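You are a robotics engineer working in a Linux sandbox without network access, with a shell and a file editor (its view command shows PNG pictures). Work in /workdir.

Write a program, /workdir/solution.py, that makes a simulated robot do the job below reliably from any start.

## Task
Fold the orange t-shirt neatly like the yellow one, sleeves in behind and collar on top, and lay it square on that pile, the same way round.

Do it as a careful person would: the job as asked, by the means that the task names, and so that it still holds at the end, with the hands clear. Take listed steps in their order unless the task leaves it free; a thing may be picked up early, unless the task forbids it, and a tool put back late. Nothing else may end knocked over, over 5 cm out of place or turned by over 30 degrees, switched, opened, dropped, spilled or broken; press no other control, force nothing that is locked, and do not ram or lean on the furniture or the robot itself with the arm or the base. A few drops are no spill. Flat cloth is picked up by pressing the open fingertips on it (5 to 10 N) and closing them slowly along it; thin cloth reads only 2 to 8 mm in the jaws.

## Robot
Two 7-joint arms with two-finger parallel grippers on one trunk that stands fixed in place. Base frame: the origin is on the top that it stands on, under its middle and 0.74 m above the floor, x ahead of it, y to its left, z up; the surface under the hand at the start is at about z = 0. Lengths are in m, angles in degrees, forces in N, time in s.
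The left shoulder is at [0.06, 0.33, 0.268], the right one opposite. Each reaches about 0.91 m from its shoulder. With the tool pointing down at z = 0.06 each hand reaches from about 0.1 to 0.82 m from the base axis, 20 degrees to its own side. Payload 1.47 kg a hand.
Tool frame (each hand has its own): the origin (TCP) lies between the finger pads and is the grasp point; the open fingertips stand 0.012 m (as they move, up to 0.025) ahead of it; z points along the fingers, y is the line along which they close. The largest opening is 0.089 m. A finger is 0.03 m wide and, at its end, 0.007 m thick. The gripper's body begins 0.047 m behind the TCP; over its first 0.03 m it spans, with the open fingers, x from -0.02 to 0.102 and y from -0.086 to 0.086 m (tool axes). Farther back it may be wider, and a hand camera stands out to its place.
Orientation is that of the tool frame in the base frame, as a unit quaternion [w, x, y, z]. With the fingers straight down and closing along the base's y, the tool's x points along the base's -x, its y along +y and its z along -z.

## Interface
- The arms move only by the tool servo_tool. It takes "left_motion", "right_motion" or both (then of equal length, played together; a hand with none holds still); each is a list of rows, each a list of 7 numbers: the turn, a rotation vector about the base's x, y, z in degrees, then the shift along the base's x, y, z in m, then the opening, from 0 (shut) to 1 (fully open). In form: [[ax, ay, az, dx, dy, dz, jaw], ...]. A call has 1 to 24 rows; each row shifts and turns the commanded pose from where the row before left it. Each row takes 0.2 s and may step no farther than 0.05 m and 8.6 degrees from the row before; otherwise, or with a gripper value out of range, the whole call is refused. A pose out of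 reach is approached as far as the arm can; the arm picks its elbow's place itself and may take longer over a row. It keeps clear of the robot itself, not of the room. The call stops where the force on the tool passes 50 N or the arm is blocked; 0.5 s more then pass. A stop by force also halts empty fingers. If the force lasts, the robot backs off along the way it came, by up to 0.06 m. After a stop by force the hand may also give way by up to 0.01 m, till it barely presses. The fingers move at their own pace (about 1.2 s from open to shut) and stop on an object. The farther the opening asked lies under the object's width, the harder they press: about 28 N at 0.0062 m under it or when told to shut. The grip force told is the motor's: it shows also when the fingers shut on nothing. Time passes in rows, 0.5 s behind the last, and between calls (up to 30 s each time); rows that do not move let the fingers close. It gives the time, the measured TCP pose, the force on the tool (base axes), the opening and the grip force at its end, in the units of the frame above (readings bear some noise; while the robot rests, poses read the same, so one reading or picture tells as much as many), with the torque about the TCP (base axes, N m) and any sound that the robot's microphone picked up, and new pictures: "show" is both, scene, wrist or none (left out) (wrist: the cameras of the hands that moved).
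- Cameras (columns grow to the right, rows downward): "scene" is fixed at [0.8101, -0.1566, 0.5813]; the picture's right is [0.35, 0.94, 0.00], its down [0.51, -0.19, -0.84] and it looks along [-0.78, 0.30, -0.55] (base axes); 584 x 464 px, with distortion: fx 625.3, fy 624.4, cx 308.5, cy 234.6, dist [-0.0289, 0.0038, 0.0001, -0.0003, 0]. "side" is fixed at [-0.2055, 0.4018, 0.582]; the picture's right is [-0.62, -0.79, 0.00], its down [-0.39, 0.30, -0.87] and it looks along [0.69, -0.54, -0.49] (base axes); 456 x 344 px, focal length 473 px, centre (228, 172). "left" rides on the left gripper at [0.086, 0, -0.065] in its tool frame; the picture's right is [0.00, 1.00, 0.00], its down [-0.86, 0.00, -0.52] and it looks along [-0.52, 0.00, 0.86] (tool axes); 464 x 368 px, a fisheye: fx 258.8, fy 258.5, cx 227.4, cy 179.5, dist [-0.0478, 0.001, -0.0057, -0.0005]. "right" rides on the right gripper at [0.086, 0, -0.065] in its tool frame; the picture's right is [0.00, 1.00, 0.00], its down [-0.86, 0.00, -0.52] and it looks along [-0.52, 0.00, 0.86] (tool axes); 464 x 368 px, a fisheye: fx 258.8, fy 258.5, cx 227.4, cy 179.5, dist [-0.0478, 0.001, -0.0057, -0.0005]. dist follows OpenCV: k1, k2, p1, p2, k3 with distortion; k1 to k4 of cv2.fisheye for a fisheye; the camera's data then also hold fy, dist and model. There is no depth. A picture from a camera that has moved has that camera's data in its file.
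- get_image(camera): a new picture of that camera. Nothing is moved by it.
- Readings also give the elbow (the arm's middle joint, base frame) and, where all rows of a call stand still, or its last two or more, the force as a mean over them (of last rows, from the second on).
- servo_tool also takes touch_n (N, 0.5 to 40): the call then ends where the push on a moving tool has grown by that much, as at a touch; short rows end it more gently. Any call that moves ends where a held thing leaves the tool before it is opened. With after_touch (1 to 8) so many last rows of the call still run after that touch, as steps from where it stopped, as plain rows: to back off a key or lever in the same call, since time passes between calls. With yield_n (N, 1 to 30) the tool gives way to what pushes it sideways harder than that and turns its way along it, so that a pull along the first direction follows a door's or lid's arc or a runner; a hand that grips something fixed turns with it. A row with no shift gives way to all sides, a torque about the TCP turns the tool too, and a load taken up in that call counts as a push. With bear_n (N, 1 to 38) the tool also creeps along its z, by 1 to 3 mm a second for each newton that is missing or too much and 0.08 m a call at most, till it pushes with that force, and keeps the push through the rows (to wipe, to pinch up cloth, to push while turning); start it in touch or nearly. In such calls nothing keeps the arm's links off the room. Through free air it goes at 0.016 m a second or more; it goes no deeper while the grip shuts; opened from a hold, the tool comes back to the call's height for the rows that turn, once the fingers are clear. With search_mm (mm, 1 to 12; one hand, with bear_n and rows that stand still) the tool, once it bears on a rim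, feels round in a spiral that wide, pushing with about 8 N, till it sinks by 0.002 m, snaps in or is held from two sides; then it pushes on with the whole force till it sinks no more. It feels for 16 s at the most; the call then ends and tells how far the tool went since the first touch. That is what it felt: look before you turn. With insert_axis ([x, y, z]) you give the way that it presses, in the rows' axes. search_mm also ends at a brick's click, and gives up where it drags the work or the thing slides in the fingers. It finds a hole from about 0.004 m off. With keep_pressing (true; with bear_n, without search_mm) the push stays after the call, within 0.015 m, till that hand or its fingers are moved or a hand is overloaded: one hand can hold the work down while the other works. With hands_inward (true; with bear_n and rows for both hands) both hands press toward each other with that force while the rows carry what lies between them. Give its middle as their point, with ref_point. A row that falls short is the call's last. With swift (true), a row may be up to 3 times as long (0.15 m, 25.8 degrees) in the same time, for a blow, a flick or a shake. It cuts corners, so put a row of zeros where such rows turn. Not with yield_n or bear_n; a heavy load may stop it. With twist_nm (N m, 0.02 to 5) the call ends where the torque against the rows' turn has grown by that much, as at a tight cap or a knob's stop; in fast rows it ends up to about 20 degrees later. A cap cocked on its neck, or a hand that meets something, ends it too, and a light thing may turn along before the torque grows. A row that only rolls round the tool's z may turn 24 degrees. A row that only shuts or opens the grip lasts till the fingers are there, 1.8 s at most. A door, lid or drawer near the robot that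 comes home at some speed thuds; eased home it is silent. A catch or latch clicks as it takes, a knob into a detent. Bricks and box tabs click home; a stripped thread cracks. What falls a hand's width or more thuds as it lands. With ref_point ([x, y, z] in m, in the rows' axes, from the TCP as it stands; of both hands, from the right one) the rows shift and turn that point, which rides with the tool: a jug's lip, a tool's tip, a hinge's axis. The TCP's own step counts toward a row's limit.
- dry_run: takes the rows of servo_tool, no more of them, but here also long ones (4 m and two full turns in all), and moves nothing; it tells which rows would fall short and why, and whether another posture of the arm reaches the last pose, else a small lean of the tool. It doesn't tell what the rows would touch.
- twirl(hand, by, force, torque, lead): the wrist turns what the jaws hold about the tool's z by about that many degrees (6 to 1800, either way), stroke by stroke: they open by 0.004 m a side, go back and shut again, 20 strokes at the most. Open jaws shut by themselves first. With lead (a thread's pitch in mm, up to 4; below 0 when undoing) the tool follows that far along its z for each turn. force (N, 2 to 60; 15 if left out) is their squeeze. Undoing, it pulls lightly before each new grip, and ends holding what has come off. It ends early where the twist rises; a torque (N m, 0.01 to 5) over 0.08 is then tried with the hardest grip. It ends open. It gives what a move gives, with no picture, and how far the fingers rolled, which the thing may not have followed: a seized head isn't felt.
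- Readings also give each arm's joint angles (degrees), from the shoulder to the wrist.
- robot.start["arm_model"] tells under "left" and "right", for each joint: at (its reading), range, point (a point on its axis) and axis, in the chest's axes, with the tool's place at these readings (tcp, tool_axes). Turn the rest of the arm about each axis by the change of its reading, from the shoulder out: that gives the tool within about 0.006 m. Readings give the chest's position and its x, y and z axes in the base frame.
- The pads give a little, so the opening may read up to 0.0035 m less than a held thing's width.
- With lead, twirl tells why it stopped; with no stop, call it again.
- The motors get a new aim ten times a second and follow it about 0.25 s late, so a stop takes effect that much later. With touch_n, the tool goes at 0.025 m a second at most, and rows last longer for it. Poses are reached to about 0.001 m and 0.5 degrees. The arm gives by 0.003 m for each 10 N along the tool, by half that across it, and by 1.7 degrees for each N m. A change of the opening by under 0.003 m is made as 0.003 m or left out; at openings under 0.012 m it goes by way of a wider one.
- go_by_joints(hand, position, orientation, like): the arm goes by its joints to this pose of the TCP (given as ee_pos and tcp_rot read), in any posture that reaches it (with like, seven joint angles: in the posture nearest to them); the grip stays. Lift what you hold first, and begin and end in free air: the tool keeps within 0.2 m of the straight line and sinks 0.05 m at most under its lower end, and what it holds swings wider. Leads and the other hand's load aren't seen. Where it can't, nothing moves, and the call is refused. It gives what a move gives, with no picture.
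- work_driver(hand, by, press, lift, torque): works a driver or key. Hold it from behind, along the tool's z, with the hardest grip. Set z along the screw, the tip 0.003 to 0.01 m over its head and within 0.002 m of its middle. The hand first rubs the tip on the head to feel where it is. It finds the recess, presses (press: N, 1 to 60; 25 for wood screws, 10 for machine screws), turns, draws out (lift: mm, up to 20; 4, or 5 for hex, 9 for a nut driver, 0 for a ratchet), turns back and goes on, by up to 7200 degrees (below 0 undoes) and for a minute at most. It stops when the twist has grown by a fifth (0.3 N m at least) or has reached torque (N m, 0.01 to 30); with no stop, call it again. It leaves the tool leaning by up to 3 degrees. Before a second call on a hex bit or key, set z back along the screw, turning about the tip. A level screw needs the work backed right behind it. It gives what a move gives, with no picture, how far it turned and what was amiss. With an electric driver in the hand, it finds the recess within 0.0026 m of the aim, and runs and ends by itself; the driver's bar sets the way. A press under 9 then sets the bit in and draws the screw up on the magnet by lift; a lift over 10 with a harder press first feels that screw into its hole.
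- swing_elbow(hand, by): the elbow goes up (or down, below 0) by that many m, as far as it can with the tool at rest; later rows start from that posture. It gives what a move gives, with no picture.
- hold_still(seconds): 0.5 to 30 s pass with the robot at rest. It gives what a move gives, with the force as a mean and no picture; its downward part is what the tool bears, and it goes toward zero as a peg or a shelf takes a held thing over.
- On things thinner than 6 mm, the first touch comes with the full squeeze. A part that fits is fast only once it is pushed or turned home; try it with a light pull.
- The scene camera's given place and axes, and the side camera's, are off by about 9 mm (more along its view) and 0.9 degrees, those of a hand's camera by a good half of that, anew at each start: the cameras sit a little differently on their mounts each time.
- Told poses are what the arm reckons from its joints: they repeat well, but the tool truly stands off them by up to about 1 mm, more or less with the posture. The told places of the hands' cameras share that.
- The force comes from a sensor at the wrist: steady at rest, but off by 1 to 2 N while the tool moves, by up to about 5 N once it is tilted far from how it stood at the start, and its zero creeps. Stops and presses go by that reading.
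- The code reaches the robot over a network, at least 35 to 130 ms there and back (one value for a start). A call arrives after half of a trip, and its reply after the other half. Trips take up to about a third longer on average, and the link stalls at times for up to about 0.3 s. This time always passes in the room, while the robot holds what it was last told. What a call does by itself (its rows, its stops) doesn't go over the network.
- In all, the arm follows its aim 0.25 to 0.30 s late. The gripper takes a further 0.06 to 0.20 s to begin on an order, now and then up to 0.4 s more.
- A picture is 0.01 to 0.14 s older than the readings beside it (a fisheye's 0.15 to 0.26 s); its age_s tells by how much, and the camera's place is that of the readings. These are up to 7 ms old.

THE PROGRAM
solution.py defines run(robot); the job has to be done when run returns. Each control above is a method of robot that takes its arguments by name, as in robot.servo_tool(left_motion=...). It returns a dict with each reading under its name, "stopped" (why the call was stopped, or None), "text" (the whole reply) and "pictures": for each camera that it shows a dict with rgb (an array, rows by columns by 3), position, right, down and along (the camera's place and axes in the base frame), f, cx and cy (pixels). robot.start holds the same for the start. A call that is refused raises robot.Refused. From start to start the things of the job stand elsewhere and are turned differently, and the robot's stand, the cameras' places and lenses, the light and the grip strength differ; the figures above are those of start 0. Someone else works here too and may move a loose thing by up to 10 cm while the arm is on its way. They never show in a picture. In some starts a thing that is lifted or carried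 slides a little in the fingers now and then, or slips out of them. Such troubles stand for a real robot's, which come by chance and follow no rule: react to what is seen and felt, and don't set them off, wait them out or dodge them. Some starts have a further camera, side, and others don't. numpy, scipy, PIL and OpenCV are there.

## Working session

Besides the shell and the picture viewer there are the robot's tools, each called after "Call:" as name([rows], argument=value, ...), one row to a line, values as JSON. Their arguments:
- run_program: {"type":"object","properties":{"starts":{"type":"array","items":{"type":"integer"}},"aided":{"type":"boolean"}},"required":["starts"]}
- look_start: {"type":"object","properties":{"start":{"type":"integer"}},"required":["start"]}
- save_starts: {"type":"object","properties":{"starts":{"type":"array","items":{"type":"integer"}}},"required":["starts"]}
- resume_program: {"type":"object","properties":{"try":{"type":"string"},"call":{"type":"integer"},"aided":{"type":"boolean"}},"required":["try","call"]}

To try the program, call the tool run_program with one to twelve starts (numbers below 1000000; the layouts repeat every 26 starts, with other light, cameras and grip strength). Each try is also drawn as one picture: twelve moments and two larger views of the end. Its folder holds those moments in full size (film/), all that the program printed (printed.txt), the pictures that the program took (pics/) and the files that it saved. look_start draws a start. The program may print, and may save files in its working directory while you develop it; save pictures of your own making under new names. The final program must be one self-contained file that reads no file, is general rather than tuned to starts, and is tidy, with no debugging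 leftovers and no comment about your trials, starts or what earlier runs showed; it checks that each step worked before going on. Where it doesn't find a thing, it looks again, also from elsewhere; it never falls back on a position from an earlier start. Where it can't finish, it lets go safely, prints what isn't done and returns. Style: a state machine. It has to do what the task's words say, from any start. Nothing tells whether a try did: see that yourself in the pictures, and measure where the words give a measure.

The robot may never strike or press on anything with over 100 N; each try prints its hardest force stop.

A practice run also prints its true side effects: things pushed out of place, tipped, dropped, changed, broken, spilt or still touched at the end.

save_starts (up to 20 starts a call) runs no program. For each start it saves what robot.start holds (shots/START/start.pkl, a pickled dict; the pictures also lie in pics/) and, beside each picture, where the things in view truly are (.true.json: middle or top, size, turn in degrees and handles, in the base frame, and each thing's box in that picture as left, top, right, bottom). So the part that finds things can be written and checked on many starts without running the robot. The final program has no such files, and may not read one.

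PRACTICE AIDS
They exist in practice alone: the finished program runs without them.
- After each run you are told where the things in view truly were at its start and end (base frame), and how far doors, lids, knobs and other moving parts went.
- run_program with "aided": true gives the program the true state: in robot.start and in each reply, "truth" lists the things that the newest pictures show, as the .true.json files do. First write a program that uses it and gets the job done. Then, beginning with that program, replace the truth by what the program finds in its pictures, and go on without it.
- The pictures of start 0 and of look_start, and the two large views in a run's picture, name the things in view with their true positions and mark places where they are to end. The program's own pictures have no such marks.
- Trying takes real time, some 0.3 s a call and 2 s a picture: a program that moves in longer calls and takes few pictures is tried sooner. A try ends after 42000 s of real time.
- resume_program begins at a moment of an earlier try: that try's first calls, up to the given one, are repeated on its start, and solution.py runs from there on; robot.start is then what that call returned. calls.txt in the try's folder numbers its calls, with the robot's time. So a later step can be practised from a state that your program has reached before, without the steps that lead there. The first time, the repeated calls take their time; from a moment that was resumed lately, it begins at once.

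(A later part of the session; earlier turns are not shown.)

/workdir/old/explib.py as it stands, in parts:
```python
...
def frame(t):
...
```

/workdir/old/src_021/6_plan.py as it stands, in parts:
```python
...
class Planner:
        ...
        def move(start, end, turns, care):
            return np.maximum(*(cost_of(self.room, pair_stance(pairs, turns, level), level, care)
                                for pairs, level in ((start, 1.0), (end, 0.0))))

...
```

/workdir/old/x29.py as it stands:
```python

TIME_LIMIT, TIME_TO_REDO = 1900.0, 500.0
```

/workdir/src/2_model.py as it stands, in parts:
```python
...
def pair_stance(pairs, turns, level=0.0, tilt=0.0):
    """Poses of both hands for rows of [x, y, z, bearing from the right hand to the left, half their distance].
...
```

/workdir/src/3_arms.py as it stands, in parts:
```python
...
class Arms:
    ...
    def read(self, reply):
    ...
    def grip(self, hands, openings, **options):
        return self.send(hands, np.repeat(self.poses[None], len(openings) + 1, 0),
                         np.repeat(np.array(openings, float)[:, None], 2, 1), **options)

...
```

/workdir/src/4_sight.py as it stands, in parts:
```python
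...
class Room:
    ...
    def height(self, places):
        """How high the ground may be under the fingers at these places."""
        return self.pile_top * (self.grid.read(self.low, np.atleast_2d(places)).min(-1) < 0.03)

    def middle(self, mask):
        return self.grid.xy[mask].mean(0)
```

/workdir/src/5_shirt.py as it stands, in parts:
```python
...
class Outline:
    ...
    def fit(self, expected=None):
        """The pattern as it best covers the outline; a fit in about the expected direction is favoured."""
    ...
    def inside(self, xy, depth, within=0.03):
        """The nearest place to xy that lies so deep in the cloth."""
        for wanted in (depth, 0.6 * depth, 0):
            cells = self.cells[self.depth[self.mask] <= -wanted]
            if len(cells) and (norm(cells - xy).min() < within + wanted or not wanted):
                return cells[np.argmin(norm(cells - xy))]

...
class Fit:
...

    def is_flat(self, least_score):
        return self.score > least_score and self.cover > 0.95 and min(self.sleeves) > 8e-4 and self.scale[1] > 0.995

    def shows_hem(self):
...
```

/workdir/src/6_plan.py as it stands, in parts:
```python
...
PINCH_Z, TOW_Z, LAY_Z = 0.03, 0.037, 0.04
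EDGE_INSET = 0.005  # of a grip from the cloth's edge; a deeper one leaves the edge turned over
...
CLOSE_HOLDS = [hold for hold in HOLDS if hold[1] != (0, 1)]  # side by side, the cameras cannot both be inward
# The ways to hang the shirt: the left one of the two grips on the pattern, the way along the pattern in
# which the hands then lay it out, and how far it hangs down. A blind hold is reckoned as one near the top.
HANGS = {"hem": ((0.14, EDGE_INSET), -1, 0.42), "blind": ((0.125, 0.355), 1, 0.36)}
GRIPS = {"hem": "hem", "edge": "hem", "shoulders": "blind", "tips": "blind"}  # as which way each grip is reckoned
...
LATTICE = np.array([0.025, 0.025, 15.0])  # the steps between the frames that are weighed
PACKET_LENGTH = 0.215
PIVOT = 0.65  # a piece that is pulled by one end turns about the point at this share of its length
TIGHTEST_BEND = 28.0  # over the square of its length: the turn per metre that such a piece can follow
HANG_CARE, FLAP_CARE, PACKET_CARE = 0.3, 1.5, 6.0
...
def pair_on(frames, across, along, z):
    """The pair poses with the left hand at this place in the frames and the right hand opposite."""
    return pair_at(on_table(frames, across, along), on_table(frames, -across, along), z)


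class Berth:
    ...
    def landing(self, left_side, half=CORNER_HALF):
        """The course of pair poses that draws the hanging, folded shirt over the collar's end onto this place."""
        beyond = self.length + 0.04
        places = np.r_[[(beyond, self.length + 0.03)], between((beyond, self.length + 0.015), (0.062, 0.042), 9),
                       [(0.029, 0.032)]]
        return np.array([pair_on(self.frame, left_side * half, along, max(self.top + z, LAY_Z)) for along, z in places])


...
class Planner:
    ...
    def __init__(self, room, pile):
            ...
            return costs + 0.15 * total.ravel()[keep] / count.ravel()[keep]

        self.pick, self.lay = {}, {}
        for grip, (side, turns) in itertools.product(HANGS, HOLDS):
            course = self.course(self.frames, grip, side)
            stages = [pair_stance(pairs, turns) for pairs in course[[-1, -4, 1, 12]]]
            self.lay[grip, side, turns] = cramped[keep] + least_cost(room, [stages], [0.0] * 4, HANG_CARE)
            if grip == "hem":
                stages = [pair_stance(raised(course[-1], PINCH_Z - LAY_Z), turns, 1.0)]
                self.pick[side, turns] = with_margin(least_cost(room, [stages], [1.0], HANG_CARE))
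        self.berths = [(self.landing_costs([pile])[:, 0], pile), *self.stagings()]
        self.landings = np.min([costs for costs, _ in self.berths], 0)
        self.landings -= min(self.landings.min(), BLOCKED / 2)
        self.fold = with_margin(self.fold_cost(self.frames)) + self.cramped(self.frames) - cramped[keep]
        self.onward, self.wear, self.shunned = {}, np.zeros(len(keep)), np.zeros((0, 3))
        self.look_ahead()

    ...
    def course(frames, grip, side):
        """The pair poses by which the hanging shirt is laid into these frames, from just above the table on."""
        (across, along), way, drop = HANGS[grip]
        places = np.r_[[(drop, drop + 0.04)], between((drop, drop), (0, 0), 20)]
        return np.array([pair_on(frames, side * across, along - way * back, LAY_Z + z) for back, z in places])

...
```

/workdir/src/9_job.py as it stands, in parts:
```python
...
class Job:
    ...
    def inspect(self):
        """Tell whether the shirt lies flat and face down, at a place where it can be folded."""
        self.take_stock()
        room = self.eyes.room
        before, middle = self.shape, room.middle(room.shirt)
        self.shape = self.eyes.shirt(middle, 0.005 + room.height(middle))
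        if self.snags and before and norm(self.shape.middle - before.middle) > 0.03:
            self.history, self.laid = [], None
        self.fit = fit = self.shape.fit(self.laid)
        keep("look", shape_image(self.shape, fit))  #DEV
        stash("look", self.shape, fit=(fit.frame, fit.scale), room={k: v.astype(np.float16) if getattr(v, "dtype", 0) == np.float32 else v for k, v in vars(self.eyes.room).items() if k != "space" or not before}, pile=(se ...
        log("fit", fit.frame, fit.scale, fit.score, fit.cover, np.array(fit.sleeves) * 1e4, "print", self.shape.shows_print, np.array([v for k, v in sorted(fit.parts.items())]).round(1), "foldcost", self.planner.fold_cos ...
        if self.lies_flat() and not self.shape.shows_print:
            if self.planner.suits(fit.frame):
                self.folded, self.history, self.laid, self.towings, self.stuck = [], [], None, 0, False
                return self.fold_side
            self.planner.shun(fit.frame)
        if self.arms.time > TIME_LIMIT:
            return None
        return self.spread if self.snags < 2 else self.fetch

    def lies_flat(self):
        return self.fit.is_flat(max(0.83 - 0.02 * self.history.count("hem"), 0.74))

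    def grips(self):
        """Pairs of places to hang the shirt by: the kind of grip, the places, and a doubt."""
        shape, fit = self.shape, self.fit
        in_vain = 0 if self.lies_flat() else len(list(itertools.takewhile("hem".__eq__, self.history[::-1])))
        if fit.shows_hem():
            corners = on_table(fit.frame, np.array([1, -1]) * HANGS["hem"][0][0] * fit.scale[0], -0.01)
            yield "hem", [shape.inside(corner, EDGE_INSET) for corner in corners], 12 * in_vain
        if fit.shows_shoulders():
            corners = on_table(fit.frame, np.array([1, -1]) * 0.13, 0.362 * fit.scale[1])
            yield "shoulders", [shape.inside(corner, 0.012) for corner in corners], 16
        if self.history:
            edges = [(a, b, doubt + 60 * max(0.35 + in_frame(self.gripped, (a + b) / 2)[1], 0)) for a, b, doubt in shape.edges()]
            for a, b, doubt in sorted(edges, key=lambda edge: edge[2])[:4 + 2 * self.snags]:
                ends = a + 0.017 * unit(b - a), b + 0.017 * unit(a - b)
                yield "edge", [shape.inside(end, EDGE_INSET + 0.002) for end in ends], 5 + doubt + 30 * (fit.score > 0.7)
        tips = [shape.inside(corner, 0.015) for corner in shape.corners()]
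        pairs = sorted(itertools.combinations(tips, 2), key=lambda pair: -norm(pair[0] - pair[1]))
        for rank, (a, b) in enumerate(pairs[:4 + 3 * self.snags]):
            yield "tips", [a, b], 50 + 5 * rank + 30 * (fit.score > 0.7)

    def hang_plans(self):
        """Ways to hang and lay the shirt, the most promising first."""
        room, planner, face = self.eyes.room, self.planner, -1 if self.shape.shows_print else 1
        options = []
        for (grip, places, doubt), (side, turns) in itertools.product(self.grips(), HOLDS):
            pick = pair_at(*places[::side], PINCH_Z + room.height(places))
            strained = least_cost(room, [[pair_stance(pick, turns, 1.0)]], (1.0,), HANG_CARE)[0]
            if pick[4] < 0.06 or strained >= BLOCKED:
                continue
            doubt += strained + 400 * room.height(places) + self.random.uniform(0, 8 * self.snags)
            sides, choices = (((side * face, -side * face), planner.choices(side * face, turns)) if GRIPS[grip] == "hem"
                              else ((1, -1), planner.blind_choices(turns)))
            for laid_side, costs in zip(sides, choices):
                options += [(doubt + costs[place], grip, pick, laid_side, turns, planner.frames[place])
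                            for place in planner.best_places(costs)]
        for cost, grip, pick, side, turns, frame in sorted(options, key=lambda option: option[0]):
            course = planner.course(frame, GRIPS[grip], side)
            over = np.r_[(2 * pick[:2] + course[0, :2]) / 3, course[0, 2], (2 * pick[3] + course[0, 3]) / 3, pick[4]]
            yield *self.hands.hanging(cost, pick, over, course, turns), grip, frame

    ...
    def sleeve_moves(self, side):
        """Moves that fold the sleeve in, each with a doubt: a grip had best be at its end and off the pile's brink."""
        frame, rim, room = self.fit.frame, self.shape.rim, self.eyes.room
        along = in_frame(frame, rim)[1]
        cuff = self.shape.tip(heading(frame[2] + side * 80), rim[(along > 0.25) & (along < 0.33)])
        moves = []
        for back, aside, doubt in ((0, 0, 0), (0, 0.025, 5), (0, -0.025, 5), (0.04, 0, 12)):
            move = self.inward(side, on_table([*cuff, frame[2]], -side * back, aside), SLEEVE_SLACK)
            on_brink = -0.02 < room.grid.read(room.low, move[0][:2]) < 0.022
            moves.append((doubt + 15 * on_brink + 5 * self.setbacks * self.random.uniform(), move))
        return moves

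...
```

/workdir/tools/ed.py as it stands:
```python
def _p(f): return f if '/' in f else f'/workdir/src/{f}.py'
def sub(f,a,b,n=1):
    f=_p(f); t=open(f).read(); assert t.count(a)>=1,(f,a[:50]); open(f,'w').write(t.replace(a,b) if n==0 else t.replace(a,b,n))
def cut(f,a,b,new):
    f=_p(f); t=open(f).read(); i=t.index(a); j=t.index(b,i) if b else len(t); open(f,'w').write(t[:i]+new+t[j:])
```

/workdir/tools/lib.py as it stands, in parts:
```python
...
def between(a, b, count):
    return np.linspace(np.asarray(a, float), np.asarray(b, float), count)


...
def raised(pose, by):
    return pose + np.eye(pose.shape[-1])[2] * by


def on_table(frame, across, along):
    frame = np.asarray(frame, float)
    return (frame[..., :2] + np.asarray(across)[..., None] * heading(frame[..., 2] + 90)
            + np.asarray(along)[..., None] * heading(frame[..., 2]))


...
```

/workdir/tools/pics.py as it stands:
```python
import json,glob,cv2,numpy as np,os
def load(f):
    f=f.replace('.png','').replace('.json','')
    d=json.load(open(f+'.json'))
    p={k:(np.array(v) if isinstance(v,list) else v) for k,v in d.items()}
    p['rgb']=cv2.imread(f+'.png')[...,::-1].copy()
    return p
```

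```bash
cd /workdir && python tools/build.py old/x29.py && grep -h "^result\|^verdict" runs/029_*/log.txt runs/026_*/log.txt | cut -c1-220; cat tools/build.py; cat /tmp/steps.py; cat tools/mock.py | head -150
```

```text
result [-0.007  0.006] 6.0 0.199 0.224 1.018 [0.019 0.019 0.015 0.005] beyond [0.014 0.033 0.001 0.013] motif -0.001 0.044 astray 0.0
verdict it stands out over the pile; its size is not the pile's; a part of it sticks out; it is not square [2.34 0.53 2.18 1.37 1.2  0.   0.55 0.  ]
result [-0.004 -0.01 ] -3.5 0.167 0.205 1.007 [0.019 0.002 0.006 0.004] beyond [-0.017 -0.015  0.014  0.005] motif 0.001 0.027 astray 0.0
verdict it lies short of the pile's edge; a part of it sticks out [0.98 1.26 0.48 1.08 0.7  0.   0.34 0.  ]
result [-0.012  0.002] 1.5 0.195 0.223 0.99 [0.009 0.006 0.003 0.005] beyond [ 0.009 -0.001  0.001  0.014] motif 0.004 0.029 astray 0.0
verdict it stands out over the pile [1.02 0.1  0.65 0.44 0.3  0.   0.36 0.  ]
result [-0.014 -0.008] 7.5 0.174 0.208 1.008 [0.016 0.005 0.003 0.015] beyond [-0.006  0.004  0.015 -0.006] motif 0.006 0.035 astray 0.0
verdict it stands out over the pile; a part of it sticks out; it is not square [1.11 0.85 0.46 1.1  1.5  0.   0.44 0.  ]
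result [-0.005 -0.004] 2.5 0.182 0.221 0.995 [0.012 0.007 0.002 0.009] beyond [-0.     0.004  0.008  0.001] motif 0.001 0.034 astray 0.0
verdict NEAT [0.57 0.23 0.36 0.67 0.5  0.   0.42 0.  ]
result [-0.005  0.002] -1.0 0.154 0.213 0.99 [0.011 0.005 0.008 0.003] beyond [ 0.    -0.018  0.004 -0.008] motif -0.004 0.033 astray 0.0
verdict its size is not the pile's [0.26 0.86 1.22 0.54 0.2  0.   0.41 0.  ]
result [-0.019 -0.011] 8.0 0.147 0.197 1.007 [0.011 0.008 0.003 0.008] beyond [-0.028 -0.014  0.017 -0.004] motif 0.02 0.033 astray 0.0
verdict it stands out over the pile; it lies short of the pile's edge; it is not square [1.2  1.39 0.87 0.57 1.6  0.   1.   0.  ]
result [0.018 0.028] -15.0 0.204 0.2 0.913 [0.009 0.011 0.011 0.012] beyond [ 0.015 -0.008 -0.011  0.043] motif -0.016 0.014 astray 0.022
verdict it stands out over the pile; its size is not the pile's; it is not square [3.09 0.83 1.67 0.86 3.   0.   0.82 0.88]
result [0.007 0.004] 1.0 0.175 0.227 0.957 [0.005 0.004 0.01  0.003] beyond [ 0.007  0.005  0.005 -0.015] motif 0.003 0.022 astray 0.004
verdict NEAT [0.53 0.69 0.62 0.72 0.87 0.   0.28 0.14]
result [-0.001  0.001] -2.0 0.188 0.204 1.002 [0.012 0.005 0.004 0.005] beyond [-0.012  0.001  0.003  0.008] motif -0.003 0.017 astray 0.0
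verdict NEAT [0.59 0.67 0.42 0.56 0.4  0.   0.21 0.  ]
result [0.005 0.004] 1.5 0.186 0.212 0.995 [0.011 0.005 0.005 0.003] beyond [-0.     0.012  0.    -0.007] motif 0.011 0.036 astray 0.0
verdict NEAT [0.86 0.32 0.24 0.47 0.3  0.   0.55 0.  ]
result [ 0.001 -0.008] 0.0 0.174 0.218 0.999 [0.012 0.003 0.002 0.005] beyond [-0.008 -0.007  0.009 -0.005] motif -0.01 0.031 astray 0.0
verdict NEAT [0.64 0.5  0.56 0.59 0.02 0.   0.5  0.  ]
result [-0.012  0.003] 2.0 0.188 0.215 0.975 [0.011 0.01  0.002 0.006] beyond [ 0.004  0.002 -0.001  0.01 ] motif -0.011 0.025 astray 0.0
verdict NEAT [0.75 0.17 0.61 0.74 0.49 0.   0.56 0.  ]
result [-0.005  0.002] -0.5 0.16 0.224 1.002 [0.013 0.009 0.004 0.004] beyond [ 0.012 -0.012  0.    -0.006] motif -0.005 0.035 astray 0.0
verdict NEAT [0.86 0.75 0.87 0.64 0.1  0.   0.44 0.  ]
result [-0.002 -0.009] 1.5 0.173 0.221 0.976 [0.009 0.008 0.005 0.006] beyond [-0.008 -0.     0.012 -0.002] motif 0.012 0.034 NEAT
result [-0.021 -0.007] 8.5 0.164 0.222 0.955 [0.006 0.01  0.008 0.004] beyond [-0.004 -0.009  0.012  0.007] motif -0.008 0.047 it is not square
result [-0.008 -0.005] -1.0 0.18 0.213 0.989 [0.011 0.005 0.003 0.006] beyond [-0.005 -0.009  0.006  0.011] motif -0.004 0.034 NEAT
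result [-0.006  0.   ] -0.5 0.19 0.205 0.997 [0.01  0.005 0.004 0.008] beyond [-0.005 -0.     0.003  0.017] motif -0.006 0.021 it stands out over the pile
result [ 0.    -0.009] -0.5 0.187 0.228 0.989 [0.012 0.009 0.004 0.007] beyond [0.004 0.006 0.012 0.006] motif -0.009 0.037 NEAT
result [ 0.005 -0.002] -4.0 0.17 0.211 0.999 [0.008 0.007 0.003 0.01 ] beyond [-0.008 -0.01   0.006  0.006] motif -0.006 0.034 NEAT
result [-0.002 -0.   ] 1.0 0.178 0.225 1.002 [0.015 0.005 0.002 0.015] beyond [ 0.015 -0.001  0.001  0.008] motif 0.0 0.042 it stands out over the pile; a part of it sticks out
import glob,sys,re
final='final' in sys.argv
extra=[a for a in sys.argv[1:] if a.endswith('.py')]
parts=sorted(glob.glob('/workdir/src/[1-9]*.py'))
txt=''.join(open(p).read() for p in parts)
if final:
    txt=''.join(l for l in txt.splitlines(True) if '#DEV' not in l)
else:
    txt+=open('/workdir/src/0_dev.py').read()+''.join(open(e).read() for e in extra)
open('/workdir/'+('solution.py' if 'lib' not in sys.argv else 'tools/lib.py'),'w').write(txt)
compile(txt,'solution','exec')
import sys,time,pickle,os; sys.path.insert(0,'/workdir/tools')
import lib; from lib import *
from allrooms import room_of
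from replan import draw
from sheet import sheet
def one(k):
    r,pile=room_of(k); t=time.time(); p=Planner(r,pile); t=time.time()-t; pickle.dump(p,open(f'/tmp/pl{k}.pkl','wb'))
    F=p.frames; lay=np.min([p.lay['hem',a,b] for a,b in HOLDS],0); ok=(p.cramped(F)<100)&(lay<100); G=F[ok]
    a,b=p.flap_cost(G),p.flap_cost(G,-1); s=p.strip_cost(G); st=p.with_tows(G,BODY_LENGTH,p.strip_cost)
    out=[f'{k} {t:.0f}s flat&lay {ok.sum()} flaps {((a<100)&(b<100)).sum()} strip {(s<100).sum()} +tow {(st<100).sum()} all {(p.fold[ok]<100).sum()} landings {p.landings.round()}']
    for d in np.unique(G[:,2]):
        m=G[:,2]==d; out.append(f'   dir {d:.0f}: n {m.sum()} f+ {(a[m]<100).sum()} f- {(b[m]<100).sum()} both {((a[m]<100)&(b[m]<100)).sum()} strip {(s[m]<100).sum()} tow {(st[m]<100).sum()} all {(p.fold[ok][m]<100).sum()} best {(p.fold+lay)[ok][m].min():.0f}')
    print('\n'.join(out),flush=True)
    return draw(r,pile,F[list(p.best_places(lay+p.fold,3))])
from multiprocessing import Pool
K=[int(a) for a in sys.argv[1:]]
with Pool(2) as P: ims=P.map(one,K,1)
cv2.imwrite('/workdir/view/a.png',sheet(ims,4,390,K))
"""kinematic mock with an ideal cloth: python tools/mock.py layouts..."""
import sys,os,time,traceback; sys.path.insert(0,'/workdir/tools')
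import lib; from lib import *
from world import world
from pics import load
import glob,pickle
D='/tmp/mock/'+(sys.argv[1] if len(sys.argv)>1 else 'x'); os.makedirs(D,exist_ok=True); os.chdir(D)
G=Grid((-0.4,-1.2),(1.3,1.2),0.002)
PIC=load('/workdir/runs/005_start0/pics/002_left')
r_,c_=np.indices((368,464)); u=(c_-PIC['cx'])/PIC['f']; v=(r_-PIC['cy'])/PIC['fy']; rd=np.hypot(u,v)+1e-9
th=np.linspace(0,1.4,300); T=np.interp(rd,th*np.polyval([*PIC['dist'][::-1],1],th**2),th)
RAY=np.dstack([u/rd*np.sin(T),v/rd*np.sin(T),np.cos(T)])
def poly(im,xy,col): cv2.fillPoly(im,[np.round((xy-G.low)/G.cell)[:,::-1].astype(np.int32)],col)
class Mock:
    class Refused(Exception): pass
    def __init__(s,k):
        s.room,s.pile=__import__('allrooms').room_of(k); st=pickle.load(open(f'/workdir/shots/{k}/start.pkl','rb'))
        s.pos=[np.array(st[h+'_ee_pos'],float) for h in HANDS]; s.rot=[Rotation.from_quat(np.roll(st[h+'_tcp_rot'],-1)) for h in HANDS]
        s.j=[st[h+'_joint angles'][-1] for h in HANDS]; s.w=[.089,.089]; s.t=0; s.start=s.reply(); R=s.room
        s.base=np.zeros((*G.xy.shape[:2],3),np.uint8); s.base[:]=(120,140,155)
        s.base[(R.grid.read(R.floor,G.xy)<0)&(R.grid.read(R.low,G.xy)>0)]=(150,140,120); s.base[(abs(G.xy[...,1])>.89)|(G.xy[...,0]>.94)|(G.xy[...,0]<-.1)]=(150,140,120)
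        P=s.pile; w=P.width/2; L=P.length
        s.base[R.grid.read(R.low,G.xy)<-.004]=(220,220,220)
        poly(s.base,on_table(P.frame,np.array([w,w,.05,0,-.05,-w,-w]),np.array([0,L-.016,L,L-.015,L,L-.016,0])),(200,170,70))
        s.heap=R.grid.read(R.shirt.astype(float),G.xy)>.5; s.shirt=None; s.worst=0
    def reply(s,**k):
        d={'stopped':None,'text':'every row is in reach','time_s':s.t,**k}
        for i,h in enumerate(HANDS):
            d.update({h+'_ee_pos':s.pos[i].copy(),h+'_tcp_rot':np.roll(s.rot[i].as_quat(),1),h+'_grip_width':s.w[i],h+'_elbow':s.elbow(i),h+'_contact_force':[0,0,0],h+'_joint angles':[0,0,0,0,0,0,s.j[i]]})
        return d
    def servo_tool(s,swift=False,touch_n=None,bear_n=None,**k):
        for i,h in enumerate(HANDS):
            rows=k.get(h+'_motion',[])
            assert len(rows)<=24
            for r in rows[:2] if touch_n else rows:
                assert norm(np.array(r[3:6]))<=(.15 if swift else .05) and norm(np.array(r[:3]))<=(25.8 if swift else 8.6) and 0<=r[6]<=1,r
                s.pos[i]=s.pos[i]+r[3:6]; s.rot[i]=Rotation.from_rotvec(r[:3],degrees=True)*s.rot[i]; s.w[i]=max(r[6]*.089,.004)
                s.j[i]=wrap((1-2*i)*(bearing(-s.rot[i].apply([1,0,0]))-bearing(s.pos[i][:2]-SHOULDERS[i,:2])-180),s.j[i])
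        s.t+=.5+.2*max(len(k.get(h+'_motion',[])) for h in HANDS)
        return s.reply(stopped='touch' if touch_n else None)
    def elbow(s,i):
        a=s.rot[i].apply([0,0,1]); return arm_balls(i,np.array([[*s.pos[i],0,*(unit(a[:2])*np.degrees(np.arccos(min(-a[2],1))))]]))[0][0,-2]
    def go_by_joints(s,hand,position,orientation,like):
        i=HANDS.index(hand); s.pos[i]=np.array(position); s.rot[i]=Rotation.from_quat(np.roll(orientation,-1)); s.j[i]=like[-1]; s.t+=2; return s.reply()
    def hold_still(s,**k): return s.reply()
    def dry_run(s,**k): return s.reply()
    def get_image(s,camera):
        i=HANDS.index(camera); A=s.rot[i].apply([[0,1,0],[-.857,0,-.515],[-.515,0,.857]]); e=s.pos[i]+s.rot[i].apply(EYE_PLACE)
        im=s.base.copy()
        if s.shirt is None: im[s.heap]=(200,110,60)
        else:
            poly(im,s.shirt,(200,110,60))
            if s.green is not None: poly(im,s.green,(60,100,60))
        d=RAY@A; xy=e[:2]+d[...,:2]*((.012-e[2])/np.minimum(d[...,2],-.01))[...,None]; ix=((xy-G.low)/G.cell).astype(np.float32)
        return s.reply(pictures={camera:{**PIC,'rgb':cv2.remap(im,ix[...,1],ix[...,0],1),'position':e,'right':A[0],'down':A[1],'along':A[2]}})
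FLAT=[(.156,0),(.156,.235),(.195,.25),(.2,.3),(.17,.35),(.14,.372),(.061,.403),(.05,.42),(.03,.409)]
def sym(l,r=None): return np.array(l+[(-a,b) for a,b in (r or l)[::-1]])
STRIP=[(.094,0),(.094,.39)]+FLAT[-3:]
def trial(k,face0=1):
    m=Mock(k); j=Job(m); ev=[]; st={'face':face0,'n':0}
    hang=j.hands.hang
    def put(frame,pts,green=False):
        m.shirt=on_table(frame,*pts.T); m.green=on_table(frame,np.array([.05,.05,-.05,-.05]),np.array([.2,.26,.26,.2])) if green else None
    def h(plans,**kw):
        ch=j.hands.choose; got={}
        def c(*a):
            r=ch(*a); got['p']=r; return r
        j.hands.choose=c
        try: course,name,fr0=hang(plans); s,e=course[[0,-1]]
        finally: j.hands.choose=ch
        worst=strain(j.eyes.room,np.concatenate(got['p'][0])).max()
        way=bearing(e[:2]-s[:2]); ev.append(f'{name[0]}{e[3]:.0f}:{worst:.0f}')
        pk=got['p'][0][0][-1]; st['n']+=1
        if st['n']>1:
            w0=pk[:,:2].mean(0)-m.shirt.mean(0); cr=lambda a,b:np.sign(a[0]*b[1]-a[1]*b[0])
            st['face']*=cr(w0,pk[0,:2]-pk[1,:2])*cr(heading(way),heading(e[3]))
        if st['n']==1: put([*e[:2],way+180],np.array([(.15,0),(.17,.36),(-.13,.37),(-.13,0)]),st['face']<0); return course,name,fr0
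        fr=[*(e[:2]+.008*heading(way)),way+180] if name in('hem','edge') else [*(e[:2]-.355*heading(way)),way]
        put(np.array(fr),sym(FLAT),st['face']<0); return course,name,fr0
    j.hands.hang=h
    carry=j.hands.carry; feel=j.hands.feel
    def ca(plans):
        ch=j.hands.choose; got={}
        def c(*a):
            r=ch(*a); got['p']=r; return r
        j.hands.choose=c
        try: carry(plans)
        finally: j.hands.choose=ch
        P=np.concatenate(got['p'][0]); ev.append('p:%.0f/%.1f'%(strain(j.eyes.room,P).max(),distortion(P).max())); c=got['p'][1][3]; d=bearing((c[0]-c[-1])[:2]); fr=np.r_[c[-1,:2]-.026*heading(d),d]; put(fr,sym([(.094,0),(.094,.229)])); m.green=on_table(fr,np.array([.05,.05,-.05,-.05]),np.array([.01,.07,.07,.01]))
    j.hands.carry=ca; j.hands.feel=lambda p:(feel(p),.042)[1]
    f2=j.hands.fold
    def two(*a,**kw):
        ch=j.hands.choose; got={}
        def c(*a):
            r=ch(*a); got['p']=r; return r
        j.hands.choose=c
        try: f2(*a,**kw)
        finally: j.hands.choose=ch
        n=len(j.folded); ev.append('%s:%.0f'%('ffh'[n],strain(j.eyes.room,np.concatenate(got['p'][0])).max()))
        put(j.piece,[sym(STRIP,FLAT),sym(STRIP),sym([(.094,.2)]+STRIP[1:])][n])
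    j.hands.fold=two
    dr=j.hands.drag
    def one(moves,folding=False):
        dr(moves,folding); ev.append('1' if folding else 'fetch')
        if folding:
            u=in_frame(j.fit.frame,moves[0][1][0][:2])[1]; n=len(j.folded)
            PART=[(.094,0),(.156,.2)]+FLAT[1:]
            put(j.fit.frame,[sym(PART,FLAT),sym(STRIP,PART)][n] if u<.1 else [sym(STRIP,FLAT),sym(STRIP)][n-1])
    j.hands.drag=one
    tw=j.hands.tow
    def tow(o):
        f=tw(o); ev.append('T%.0f'%o[0][0]); r=o[0][1][0]; f0=np.r_[r[:2]-.016*heading(r[3]),r[3]]; m.shirt=on_table(f,*in_frame(f0,m.shirt))
        if m.green is not None: m.green=on_table(f,*in_frame(f0,m.green))
        return f
    j.hands.tow=tow
    lg=lib.log
    def l(*a):
        if a[0]=='SETBACK': ev.append('!'+str(a[1])[:12])
        if a[0]=='verdict': ev.append(a[1][:30])
        if a[0]=='STATE': ev.append('|') if a[1]=='check' else 0
        lg(*a)
    lib.log=l; lib.MOST_SETBACKS=3; lib.TIME_LIMIT=450; t=time.time()
    try: j.run()
    except Exception: traceback.print_exc()
    lib.log=lg
    print(k,face0,'%.0fs sim %.0f'%(time.time()-t,m.t),*ev,flush=True)
if __name__=='__main__':
    if os.path.exists('log.txt'): os.remove('log.txt')
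    for a in sys.argv[1:]: trial(int(a.strip('u')),-1 if 'u' in a else 1)
```

```bash
cd /workdir && cat tools/hangs.py; cat tools/allrooms.py; cat tools/replan.py; cat tools/mocks.sh; for d in runs/029_*; do echo $d $(grep -c "^hang" $d/log.txt) $(grep "^hang" $d/log.txt | awk '{printf "%s ", substr($2,1,1)}') $(grep STATE $d/log.txt | tail -1); done
```

```text
"""table of all hangs in runs"""
import re,glob,sys,numpy as np
sys.path.insert(0,'/workdir/tools')
from lib import wrap,norm,heading,bearing,SHOULDERS,in_frame
num=lambda s:np.array(re.findall(r'-?\d+\.?\d*(?:e-?\d+)?',s),float)
def poses(l):
    m=re.findall(r'\| ([lr]) (\[[^\]]*\]) f(\[[^\]]*\]) w([\d.]+)',l); return {h:(num(p),float(w)) for h,p,f,w in m}
def fit(l):
    a=re.match(r'fit (\[.*?\]) (\[.*?\]) (\S+) (\S+) (\[.*?\]) print (\w+) (\[.*?\])',l)
    return dict(frame=num(a[1]),scale=num(a[2]),score=float(a[3]),cover=float(a[4]),sl=num(a[5]),up=a[6]=='True',parts=num(a[7]))
def hangs(runs):
    for d in sorted(x for r in runs for x in glob.glob(f'/workdir/runs/{r}_start*')):
        last=None;h=None;n=0
        for l in open(d+'/log.txt'):
            if l.startswith('hang ') and not l.startswith('hang packet'):
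                a=re.match(r'hang (\w+) pick (\[.*?\]) start (\[.*?\]) end (\[.*?\]) (.*)',l)
                if not a: continue
                n+=1; h=dict(run=d.split('/')[-1],n=n,grip=a[1],pickxy=num(a[2]),start=num(a[3]),end=num(a[4]),turns=a[5].strip(),before=last,setback=None,phase=0)
            elif h and l.startswith('  mv'):
                p=poses(l)
                if len(p)==2:
                    P=np.array([p[k][0] for k in 'lr']); W=[p[k][1] for k in 'lr']
                    if 'bear_n' in l: h['pick']=P;h['w']=W;h['phase']=1
                    elif h['phase']==1 and 'touch_n' not in l and 'swift' not in l and max(W)<25: h['up']=P
                    elif h['phase']==2 and max(W)<25: h['last']=P;h['wend']=W
            elif h and l.startswith('taut'): h['taut']=float(l.split()[1]);h['phase']=2
            elif h and l.startswith('STATE'): h['phase']=3
            elif h and l.startswith('SETBACK') and h['phase']<3: h['setback']=l[8:60].strip()
            elif l.startswith('fit '):
                last=fit(l)
                if h: h['after']=last; yield h; h=None
def row(h):
    t=lambda k:'%3.0f %3.0f'%tuple(norm(h[k][:,4:])) if k in h else '  -   -'
    def tw(k):
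        if k not in h: return '  -   -'
        P=h[k]; return '%3.0f %3.0f'%tuple(wrap(2*(P[:,3]-bearing(P[0,:2]-P[1,:2])))/2)
    def sd(k):
        if k not in h: return '  -   -'
        P=h[k]; u=(P[0,:2]-P[1,:2])/norm(P[0,:2]-P[1,:2]); return '%3.0f %3.0f'%tuple(P[:,4:]@u*(1,-1))
    a,b=h['after'],h['before']; way=bearing(h['end'][:2]-h['start'][:2]); e=in_frame([*h['end'][:2],way+180],a['frame'][:2])
    return f"{h['run'][1:3]}_{h['run'][9:]} {h['n']:2d} {h['grip'][:4]} b{b['score']:.2f} tilt {t('pick')} /{t('up')} /{t('last')} tw {tw('pick')} /{tw('last')} out {sd('last')} w{np.round(h.get('w',[0,0]),1)} t{h.get('taut',0):.3f} -> {a['score']:.2f} {a['scale'][0]:.2f} {a['scale'][1]:.3f} c{a['cover']:.2f} s{a['sl'].min():2.0f} {'U' if a['up'] else 'd'} err {1000*e[0]:4.0f} {1000*e[1]:4.0f} {wrap(a['frame'][2]-way-180):4.0f} {h['setback'] or ''}"
if __name__=='__main__':
    for h in hangs(sys.argv[1].split(',')):
        if h['grip'] in sys.argv[2].split(',') and (len(sys.argv)<4 or h['run'][9:] in sys.argv[3:]): print(row(h))
"""room + pile of every layout, from the first survey of a recent run"""
import sys,glob,pickle,os; sys.path.insert(0,'/workdir/tools')
import lib; from lib import *
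from world import world,mkpile
from pics import load
def room_at(d):
    f=sorted(glob.glob(d+'/pics/*_left.png')+glob.glob(d+'/pics/*_right.png'))[2:6]
    return Room([View(load(x)) for x in f])
def room_of(k):
    r,p=world(k if k<23 else 0)
    for d in sorted(glob.glob('/workdir/runs/02[2-6]_start*'),reverse=True):
        if int(d.split('start')[1])%26==k and glob.glob(d+'/s*_look.pkl'):
            r=room_at(d); q=pickle.load(open(sorted(glob.glob(d+'/s*_look.pkl'))[0],'rb'))['pile']
            p=mkpile(*((q['frame'],q['width'],q['length']) if isinstance(q,dict) else q),.04); break
    r.add_pile(p); return r,p
if __name__=='__main__':
    from sheet import sheet
    import time
    ims=[];L=[int(a) for a in sys.argv[1:]]
    for k in L:
        t=time.time(); r,p=room_of(k); print('%.1f'%(time.time()-t),end=' ')
        im=room_image(r); h=cv2.resize((r.space<.001).sum(-1).astype(np.uint8),None,fx=2,fy=2,interpolation=0)[:im.shape[0],:im.shape[1]]
        im[r.tall<0]=cv2.applyColorMap(h*8,cv2.COLORMAP_JET)[r.tall<0]
        ims.append(im[:210,30:330])
    cv2.imwrite('/workdir/view/a.png',sheet(ims,4,390,L))
"""replan.py RUN start[:n]...: planner's best places from a stashed room"""
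import sys,glob,pickle,time; sys.path.insert(0,'/workdir/tools')
import lib; from lib import *
from world import mkpile
from sheet import sheet
def stashed(run,s,n=0):
    f=sorted(glob.glob(f'/workdir/runs/{run}_start{s}/s*_look.pkl'),key=lambda f:int(f.split('/s')[-1].split('_')[0]))[n]
    d=pickle.load(open(f,'rb')); r=Room()
    for k,v in d['room'].items(): setattr(r,k,v.astype(np.float32) if getattr(v,'dtype',0)==np.float16 else v)
    if 'bare' not in d['room']: r.bare=np.where(r.floor<r.low-1e-3,r.floor,r.grid.distance((r.floor<0)&(r.low>0))).astype(np.float32)
    if 'space' not in d['room']:
        from allrooms import room_at
        r.space=room_at(f'/workdir/runs/{run}_start{s}').space
    p=d['pile']; p=(p['frame'],p['width'],p['length']) if isinstance(p,dict) else p
    return r,mkpile(*p,.04),d
def draw(r,pile,frames):
    im=room_image(r); P=lambda xy:((xy-r.grid.low)/.005)[:,::-1].astype(np.int32)
    o=BODY[:1]+[(.156,.23),(.205,.26),(.2,.32)]+BODY[1:]; o=np.array(o+[(-a,b) for a,b in o[::-1]])
    for f,c in zip(frames,((0,0,255),(0,160,0),(255,0,0))): cv2.polylines(im,[P(on_table(f,*o.T))],1,c,1)
    cv2.circle(im,tuple(map(int,P(on_table(pile.frame,0,pile.length)[None])[0])),3,(0,0,0),-1)
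    return im[:200,50:310]
if __name__=='__main__':
  ims=[];L=[]
  for a in sys.argv[2:]:
    s,n=(a.split(':')+['0'])[:2]; r,pile,d=stashed(sys.argv[1],s,int(n)); t=time.time(); p=Planner(r,pile)
    lay=np.min([p.lay['hem',a,b] for a,b in HOLDS],0); tot=lay+p.fold; b=list(p.best_places(tot,3))
    print(s,'n',len(p.frames),'ok',(tot<100).sum(),'land',{k:round(v) for k,v in p.landings.items() if v<100},*[f"| {p.frames[i].round(2).tolist()} lay {lay[i]:.0f} fold {p.fold[i]:.0f}" for i in b],'%.0fs'%(time.time()-t))
    ims.append(draw(r,pile,p.frames[b])); L.append(s)
  cv2.imwrite('/workdir/view/a.png',sheet(ims,5,310,L))
#!/bin/bash
cd /workdir; export OMP_NUM_THREADS=1 OPENBLAS_NUM_THREADS=1
echo "$@" | tr ' ' '\n' | xargs -P2 -n1 python tools/mock.py 2>&1 | grep -v '^Not done' | tail -n 40 | cut -c1-220
runs/029_start209 23 t e h t e h t e e e t e e e t e e t e e s h p STATE check 1767.0
runs/029_start210 15 t h p t e h p t e h p t e h p STATE check 1241.4
runs/029_start211 28 t e h h p t e e e h p t e h h s h e e e e e e e e e h h STATE inspect 1885.5
runs/029_start212 9 t e h p t e e h p STATE check 977.7
runs/029_start219 5 t e h h p STATE check 461.2
runs/029_start222 18 t h h s h s e h h h h h h t e e e e STATE inspect 1365.2
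runs/029_start223 8 t e h t e e h p STATE check 732.2
runs/029_start225 4 t h h p STATE check 389.4
runs/029_start227 4 t h h p STATE check 442.6
runs/029_start228 10 t h h h t e h h h p STATE check 992.5
runs/029_start229 28 t e t e e h h e e h e e t e e t e t e e t t e e t e e t STATE inspect 1901.7
runs/029_start230 26 t e h s h e h t e t e t e e h h h t h t t e t e e t STATE inspect 1896.4
```

```bash
cd /workdir && cat > /tmp/e1.py <<'EOF'
import sys; sys.path.insert(0,'/workdir/tools')
from ed import *
sub('src/5_shirt.py','''    def is_flat(self, least_score):
        return self.score > least_score and self.cover > 0.95 and min(self.sleeves) > 8e-4 and self.scale[1] > 0.995
''','''    def is_flat(self, tries):
        """Whether the shirt is spread well enough; the more tries it has taken, the less is asked."""
        return (self.score > max(0.83 - 0.02 * tries, 0.74) and self.cover > 0.95
                and self.scale[1] > max(0.99 - 0.012 * tries, 0.96) and (tries > 1 or min(self.sleeves) > 4e-4))
''')
sub('src/9_job.py','''        return self.fit.is_flat(max(0.83 - 0.02 * self.history.count("hem"), 0.74))
''','''        return self.fit.is_flat(self.history.count("hem"))

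    def in_a_row(self, grip):
        return len(list(itertools.takewhile(grip.__eq__, self.history[::-1])))
''')
sub('src/9_job.py','''        in_vain = 0 if self.lies_flat() else len(list(itertools.takewhile("hem".__eq__, self.history[::-1])))
''','''        in_vain = 0 if self.lies_flat() else self.in_a_row("hem")
''')
sub('src/9_job.py','''                yield "edge", [shape.inside(end, EDGE_INSET + 0.002) for end in ends], 5 + doubt + 30 * (fit.score > 0.7)
''','''                doubt += 5 + 30 * (fit.score > 0.7) + 70 * (self.in_a_row("edge") > 2)
                yield "edge", [shape.inside(end, EDGE_INSET + 0.002) for end in ends], doubt
''')
sub('src/9_job.py','''        return self.spread if self.snags < 2 else self.fetch
''','''        return self.spread if self.snags < 2 + (fit.score > 0.6) else self.fetch
''')
sub('src/9_job.py','''            doubt += strained + 400 * room.height(places) + self.random.uniform(0, 8 * self.snags)
''','''            doubt += strained + 400 * room.height(places) + 15 * room.on_brink(places) + self.random.uniform(0, 8 * self.snags)
''')
sub('src/9_job.py','''            on_brink = -0.02 < room.grid.read(room.low, move[0][:2]) < 0.022
            moves.append((doubt + 15 * on_brink + 5 * self.setbacks * self.random.uniform(), move))
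''','''            moves.append((doubt + 15 * room.on_brink(move[0][:2]) + 5 * self.setbacks * self.random.uniform(), move))
''')
sub('src/4_sight.py','''    def middle(self, mask):''','''    def on_brink(self, places):
        """Whether fingers at any of these places might bear on the pile's edge."""
        return (abs(self.grid.read(self.low, np.atleast_2d(places))) < 0.022).any()

    def middle(self, mask):''')
sub('src/6_plan.py','''HANGS = {"hem": ((0.14, EDGE_INSET), -1, 0.42)''','''HANGS = {"hem": ((0.14, 0.017), -1, 0.42)''')
sub('src/6_plan.py','''                stages = [pair_stance(raised(course[-1], PINCH_Z - LAY_Z), turns, 1.0)]
''','''                stages = [pair_stance(pair_on(self.frames, side * HANGS[grip][0][0], EDGE_INSET, PINCH_Z), turns, 1.0)]
''')
sub('src/6_plan.py','''# The ways to hang the shirt: the left one of the two grips on the pattern, the way along the pattern in
# which the hands then lay it out,''','''# The ways to hang the shirt: where on the pattern the left hand lets go of it, the way along the pattern in
# which the hands lay it out,''')
sub('src/6_plan.py','''        places = np.r_[[(beyond, self.length + 0.03)], between((beyond, self.length + 0.015), (0.062, 0.042), 9),
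                       [(0.029, 0.032)]]
        return np.array([pair_on(self.frame, left_side * half,''','''        places = np.r_[[(beyond, self.length + 0.03)], between((beyond, self.length + 0.015), (0.062, 0.042), 9),
                       [(0.029, 0.032)]]
        aim = np.r_[on_table(self.frame, *LANDING_DRIFT), self.frame[2]]
        return np.array([pair_on(aim, left_side * half,''')
sub('src/6_plan.py','''PACKET_LENGTH = 0.215
''','''PACKET_LENGTH = 0.215
LANDING_DRIFT = (0.004, 0.002)  # across and along; the folded shirt settles so far short of where it is aimed
''')
sub('src/9_job.py','''if k != "space" or not before}''','''if k != "solid" and (k != "space" or not before)}''')
EOF
python /tmp/e1.py && python tools/build.py lib && time python /tmp/steps.py 1 14 21 22 2>&1 | grep -v "both 0 "
```

```text
14 39s flat&lay 33 flaps 6 strip 8 +tow 9 all 4 landings [897. 489.   3. 897.  48. 897. 897. 897.  43. 897. 897.   1. 897.   2.
   0. 897.]
   dir 15: n 5 f+ 3 f- 2 both 2 strip 2 tow 2 all 2 best 70
   dir 285: n 3 f+ 2 f- 1 both 1 strip 0 tow 0 all 0 best 162
   dir 300: n 5 f+ 3 f- 4 both 2 strip 1 tow 1 all 1 best 73
   dir 315: n 8 f+ 1 f- 7 both 1 strip 3 tow 3 all 1 best 62
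1 48s flat&lay 265 flaps 171 strip 89 +tow 113 all 83 landings [895. 895. 895.   1. 895.   1.   0. 895. 895.   4.   0. 895.   2. 895.
 895. 895.]
   dir 0: n 14 f+ 11 f- 6 both 4 strip 0 tow 6 all 0 best 150
   dir 75: n 2 f+ 2 f- 2 both 2 strip 2 tow 2 all 2 best 81
   dir 90: n 28 f+ 28 f- 18 both 18 strip 11 tow 11 all 11 best 71
   dir 105: n 35 f+ 35 f- 27 both 27 strip 12 tow 13 all 13 best 57
   dir 120: n 30 f+ 30 f- 21 both 21 strip 10 tow 11 all 10 best 65
   dir 135: n 6 f+ 6 f- 2 both 2 strip 3 tow 3 all 2 best 73
   dir 150: n 6 f+ 6 f- 1 both 1 strip 0 tow 0 all 0 best 176
   dir 240: n 9 f+ 9 f- 9 both 9 strip 1 tow 4 all 0 best 120
   dir 255: n 19 f+ 17 f- 19 both 17 strip 10 tow 10 all 10 best 84
   dir 270: n 34 f+ 30 f- 33 both 29 strip 17 tow 20 all 15 best 73
   dir 285: n 32 f+ 23 f- 32 both 23 strip 13 tow 14 all 14 best 63
   dir 300: n 19 f+ 5 f- 17 both 5 strip 8 tow 13 all 3 best 80
   dir 315: n 3 f+ 3 f- 3 both 3 strip 2 tow 3 all 3 best 67
   dir 345: n 21 f+ 18 f- 10 both 10 strip 0 tow 0 all 0 best 142
22 32s flat&lay 133 flaps 91 strip 6 +tow 11 all 7 landings [894. 894. 894.   0. 894.   3.   6. 894. 894.   0.   0. 894.   7. 894.
 894. 894.]
   dir 90: n 3 f+ 3 f- 2 both 2 strip 0 tow 0 all 0 best 186
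   dir 105: n 10 f+ 10 f- 10 both 10 strip 3 tow 3 all 3 best 78
   dir 120: n 11 f+ 11 f- 11 both 11 strip 0 tow 1 all 1 best 111
   dir 135: n 3 f+ 3 f- 3 both 3 strip 0 tow 0 all 0 best 283
   dir 240: n 2 f+ 2 f- 2 both 2 strip 0 tow 0 all 0 best 296
   dir 255: n 10 f+ 7 f- 9 both 7 strip 1 tow 1 all 1 best 89
   dir 270: n 15 f+ 13 f- 13 both 12 strip 1 tow 1 all 0 best 156
   dir 285: n 16 f+ 16 f- 16 both 16 strip 1 tow 2 all 2 best 91
   dir 300: n 16 f+ 16 f- 13 both 13 strip 0 tow 0 all 0 best 175
   dir 315: n 11 f+ 11 f- 8 both 8 strip 0 tow 1 all 0 best 174
   dir 330: n 17 f+ 13 f- 3 both 3 strip 0 tow 0 all 0 best 154
   dir 345: n 17 f+ 13 f- 4 both 4 strip 0 tow 1 all 0 best 165
21 46s flat&lay 294 flaps 119 strip 90 +tow 138 all 55 landings [893. 893. 893.  28. 893.  25.  28. 893. 893.   0.   0. 893.   5. 893.
 893. 893.]
   dir 0: n 21 f+ 17 f- 1 both 1 strip 10 tow 21 all 1 best 84
   dir 15: n 35 f+ 32 f- 12 both 10 strip 23 tow 32 all 10 best 66
   dir 30: n 22 f+ 20 f- 19 both 18 strip 15 tow 18 all 17 best 65
   dir 45: n 3 f+ 3 f- 3 both 3 strip 3 tow 3 all 3 best 64
   dir 90: n 6 f+ 6 f- 6 both 6 strip 0 tow 0 all 0 best 337
   dir 105: n 13 f+ 13 f- 13 both 13 strip 3 tow 3 all 3 best 76
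   dir 120: n 17 f+ 12 f- 10 both 8 strip 0 tow 0 all 0 best 159
   dir 135: n 8 f+ 2 f- 5 both 1 strip 2 tow 2 all 0 best 154
   dir 180: n 3 f+ 2 f- 3 both 2 strip 1 tow 1 all 0 best 165
   dir 195: n 16 f+ 13 f- 15 both 12 strip 14 tow 14 all 12 best 36
   dir 210: n 10 f+ 3 f- 8 both 2 strip 8 tow 8 all 2 best 47
   dir 240: n 5 f+ 4 f- 4 both 4 strip 1 tow 1 all 0 best 235
   dir 255: n 13 f+ 7 f- 8 both 7 strip 2 tow 2 all 0 best 140
   dir 270: n 13 f+ 10 f- 8 both 8 strip 2 tow 2 all 0 best 149
   dir 285: n 9 f+ 5 f- 8 both 4 strip 1 tow 2 all 1 best 76
   dir 300: n 16 f+ 8 f- 11 both 5 strip 1 tow 3 all 1 best 110
   dir 315: n 28 f+ 8 f- 18 both 3 strip 1 tow 1 all 1 best 86
   dir 330: n 33 f+ 18 f- 14 both 7 strip 0 tow 10 all 0 best 139
   dir 345: n 22 f+ 16 f- 9 both 5 strip 2 tow 14 all 4 best 97
real	1m46.252s
user	3m14.080s
sys	0m0.764s
```

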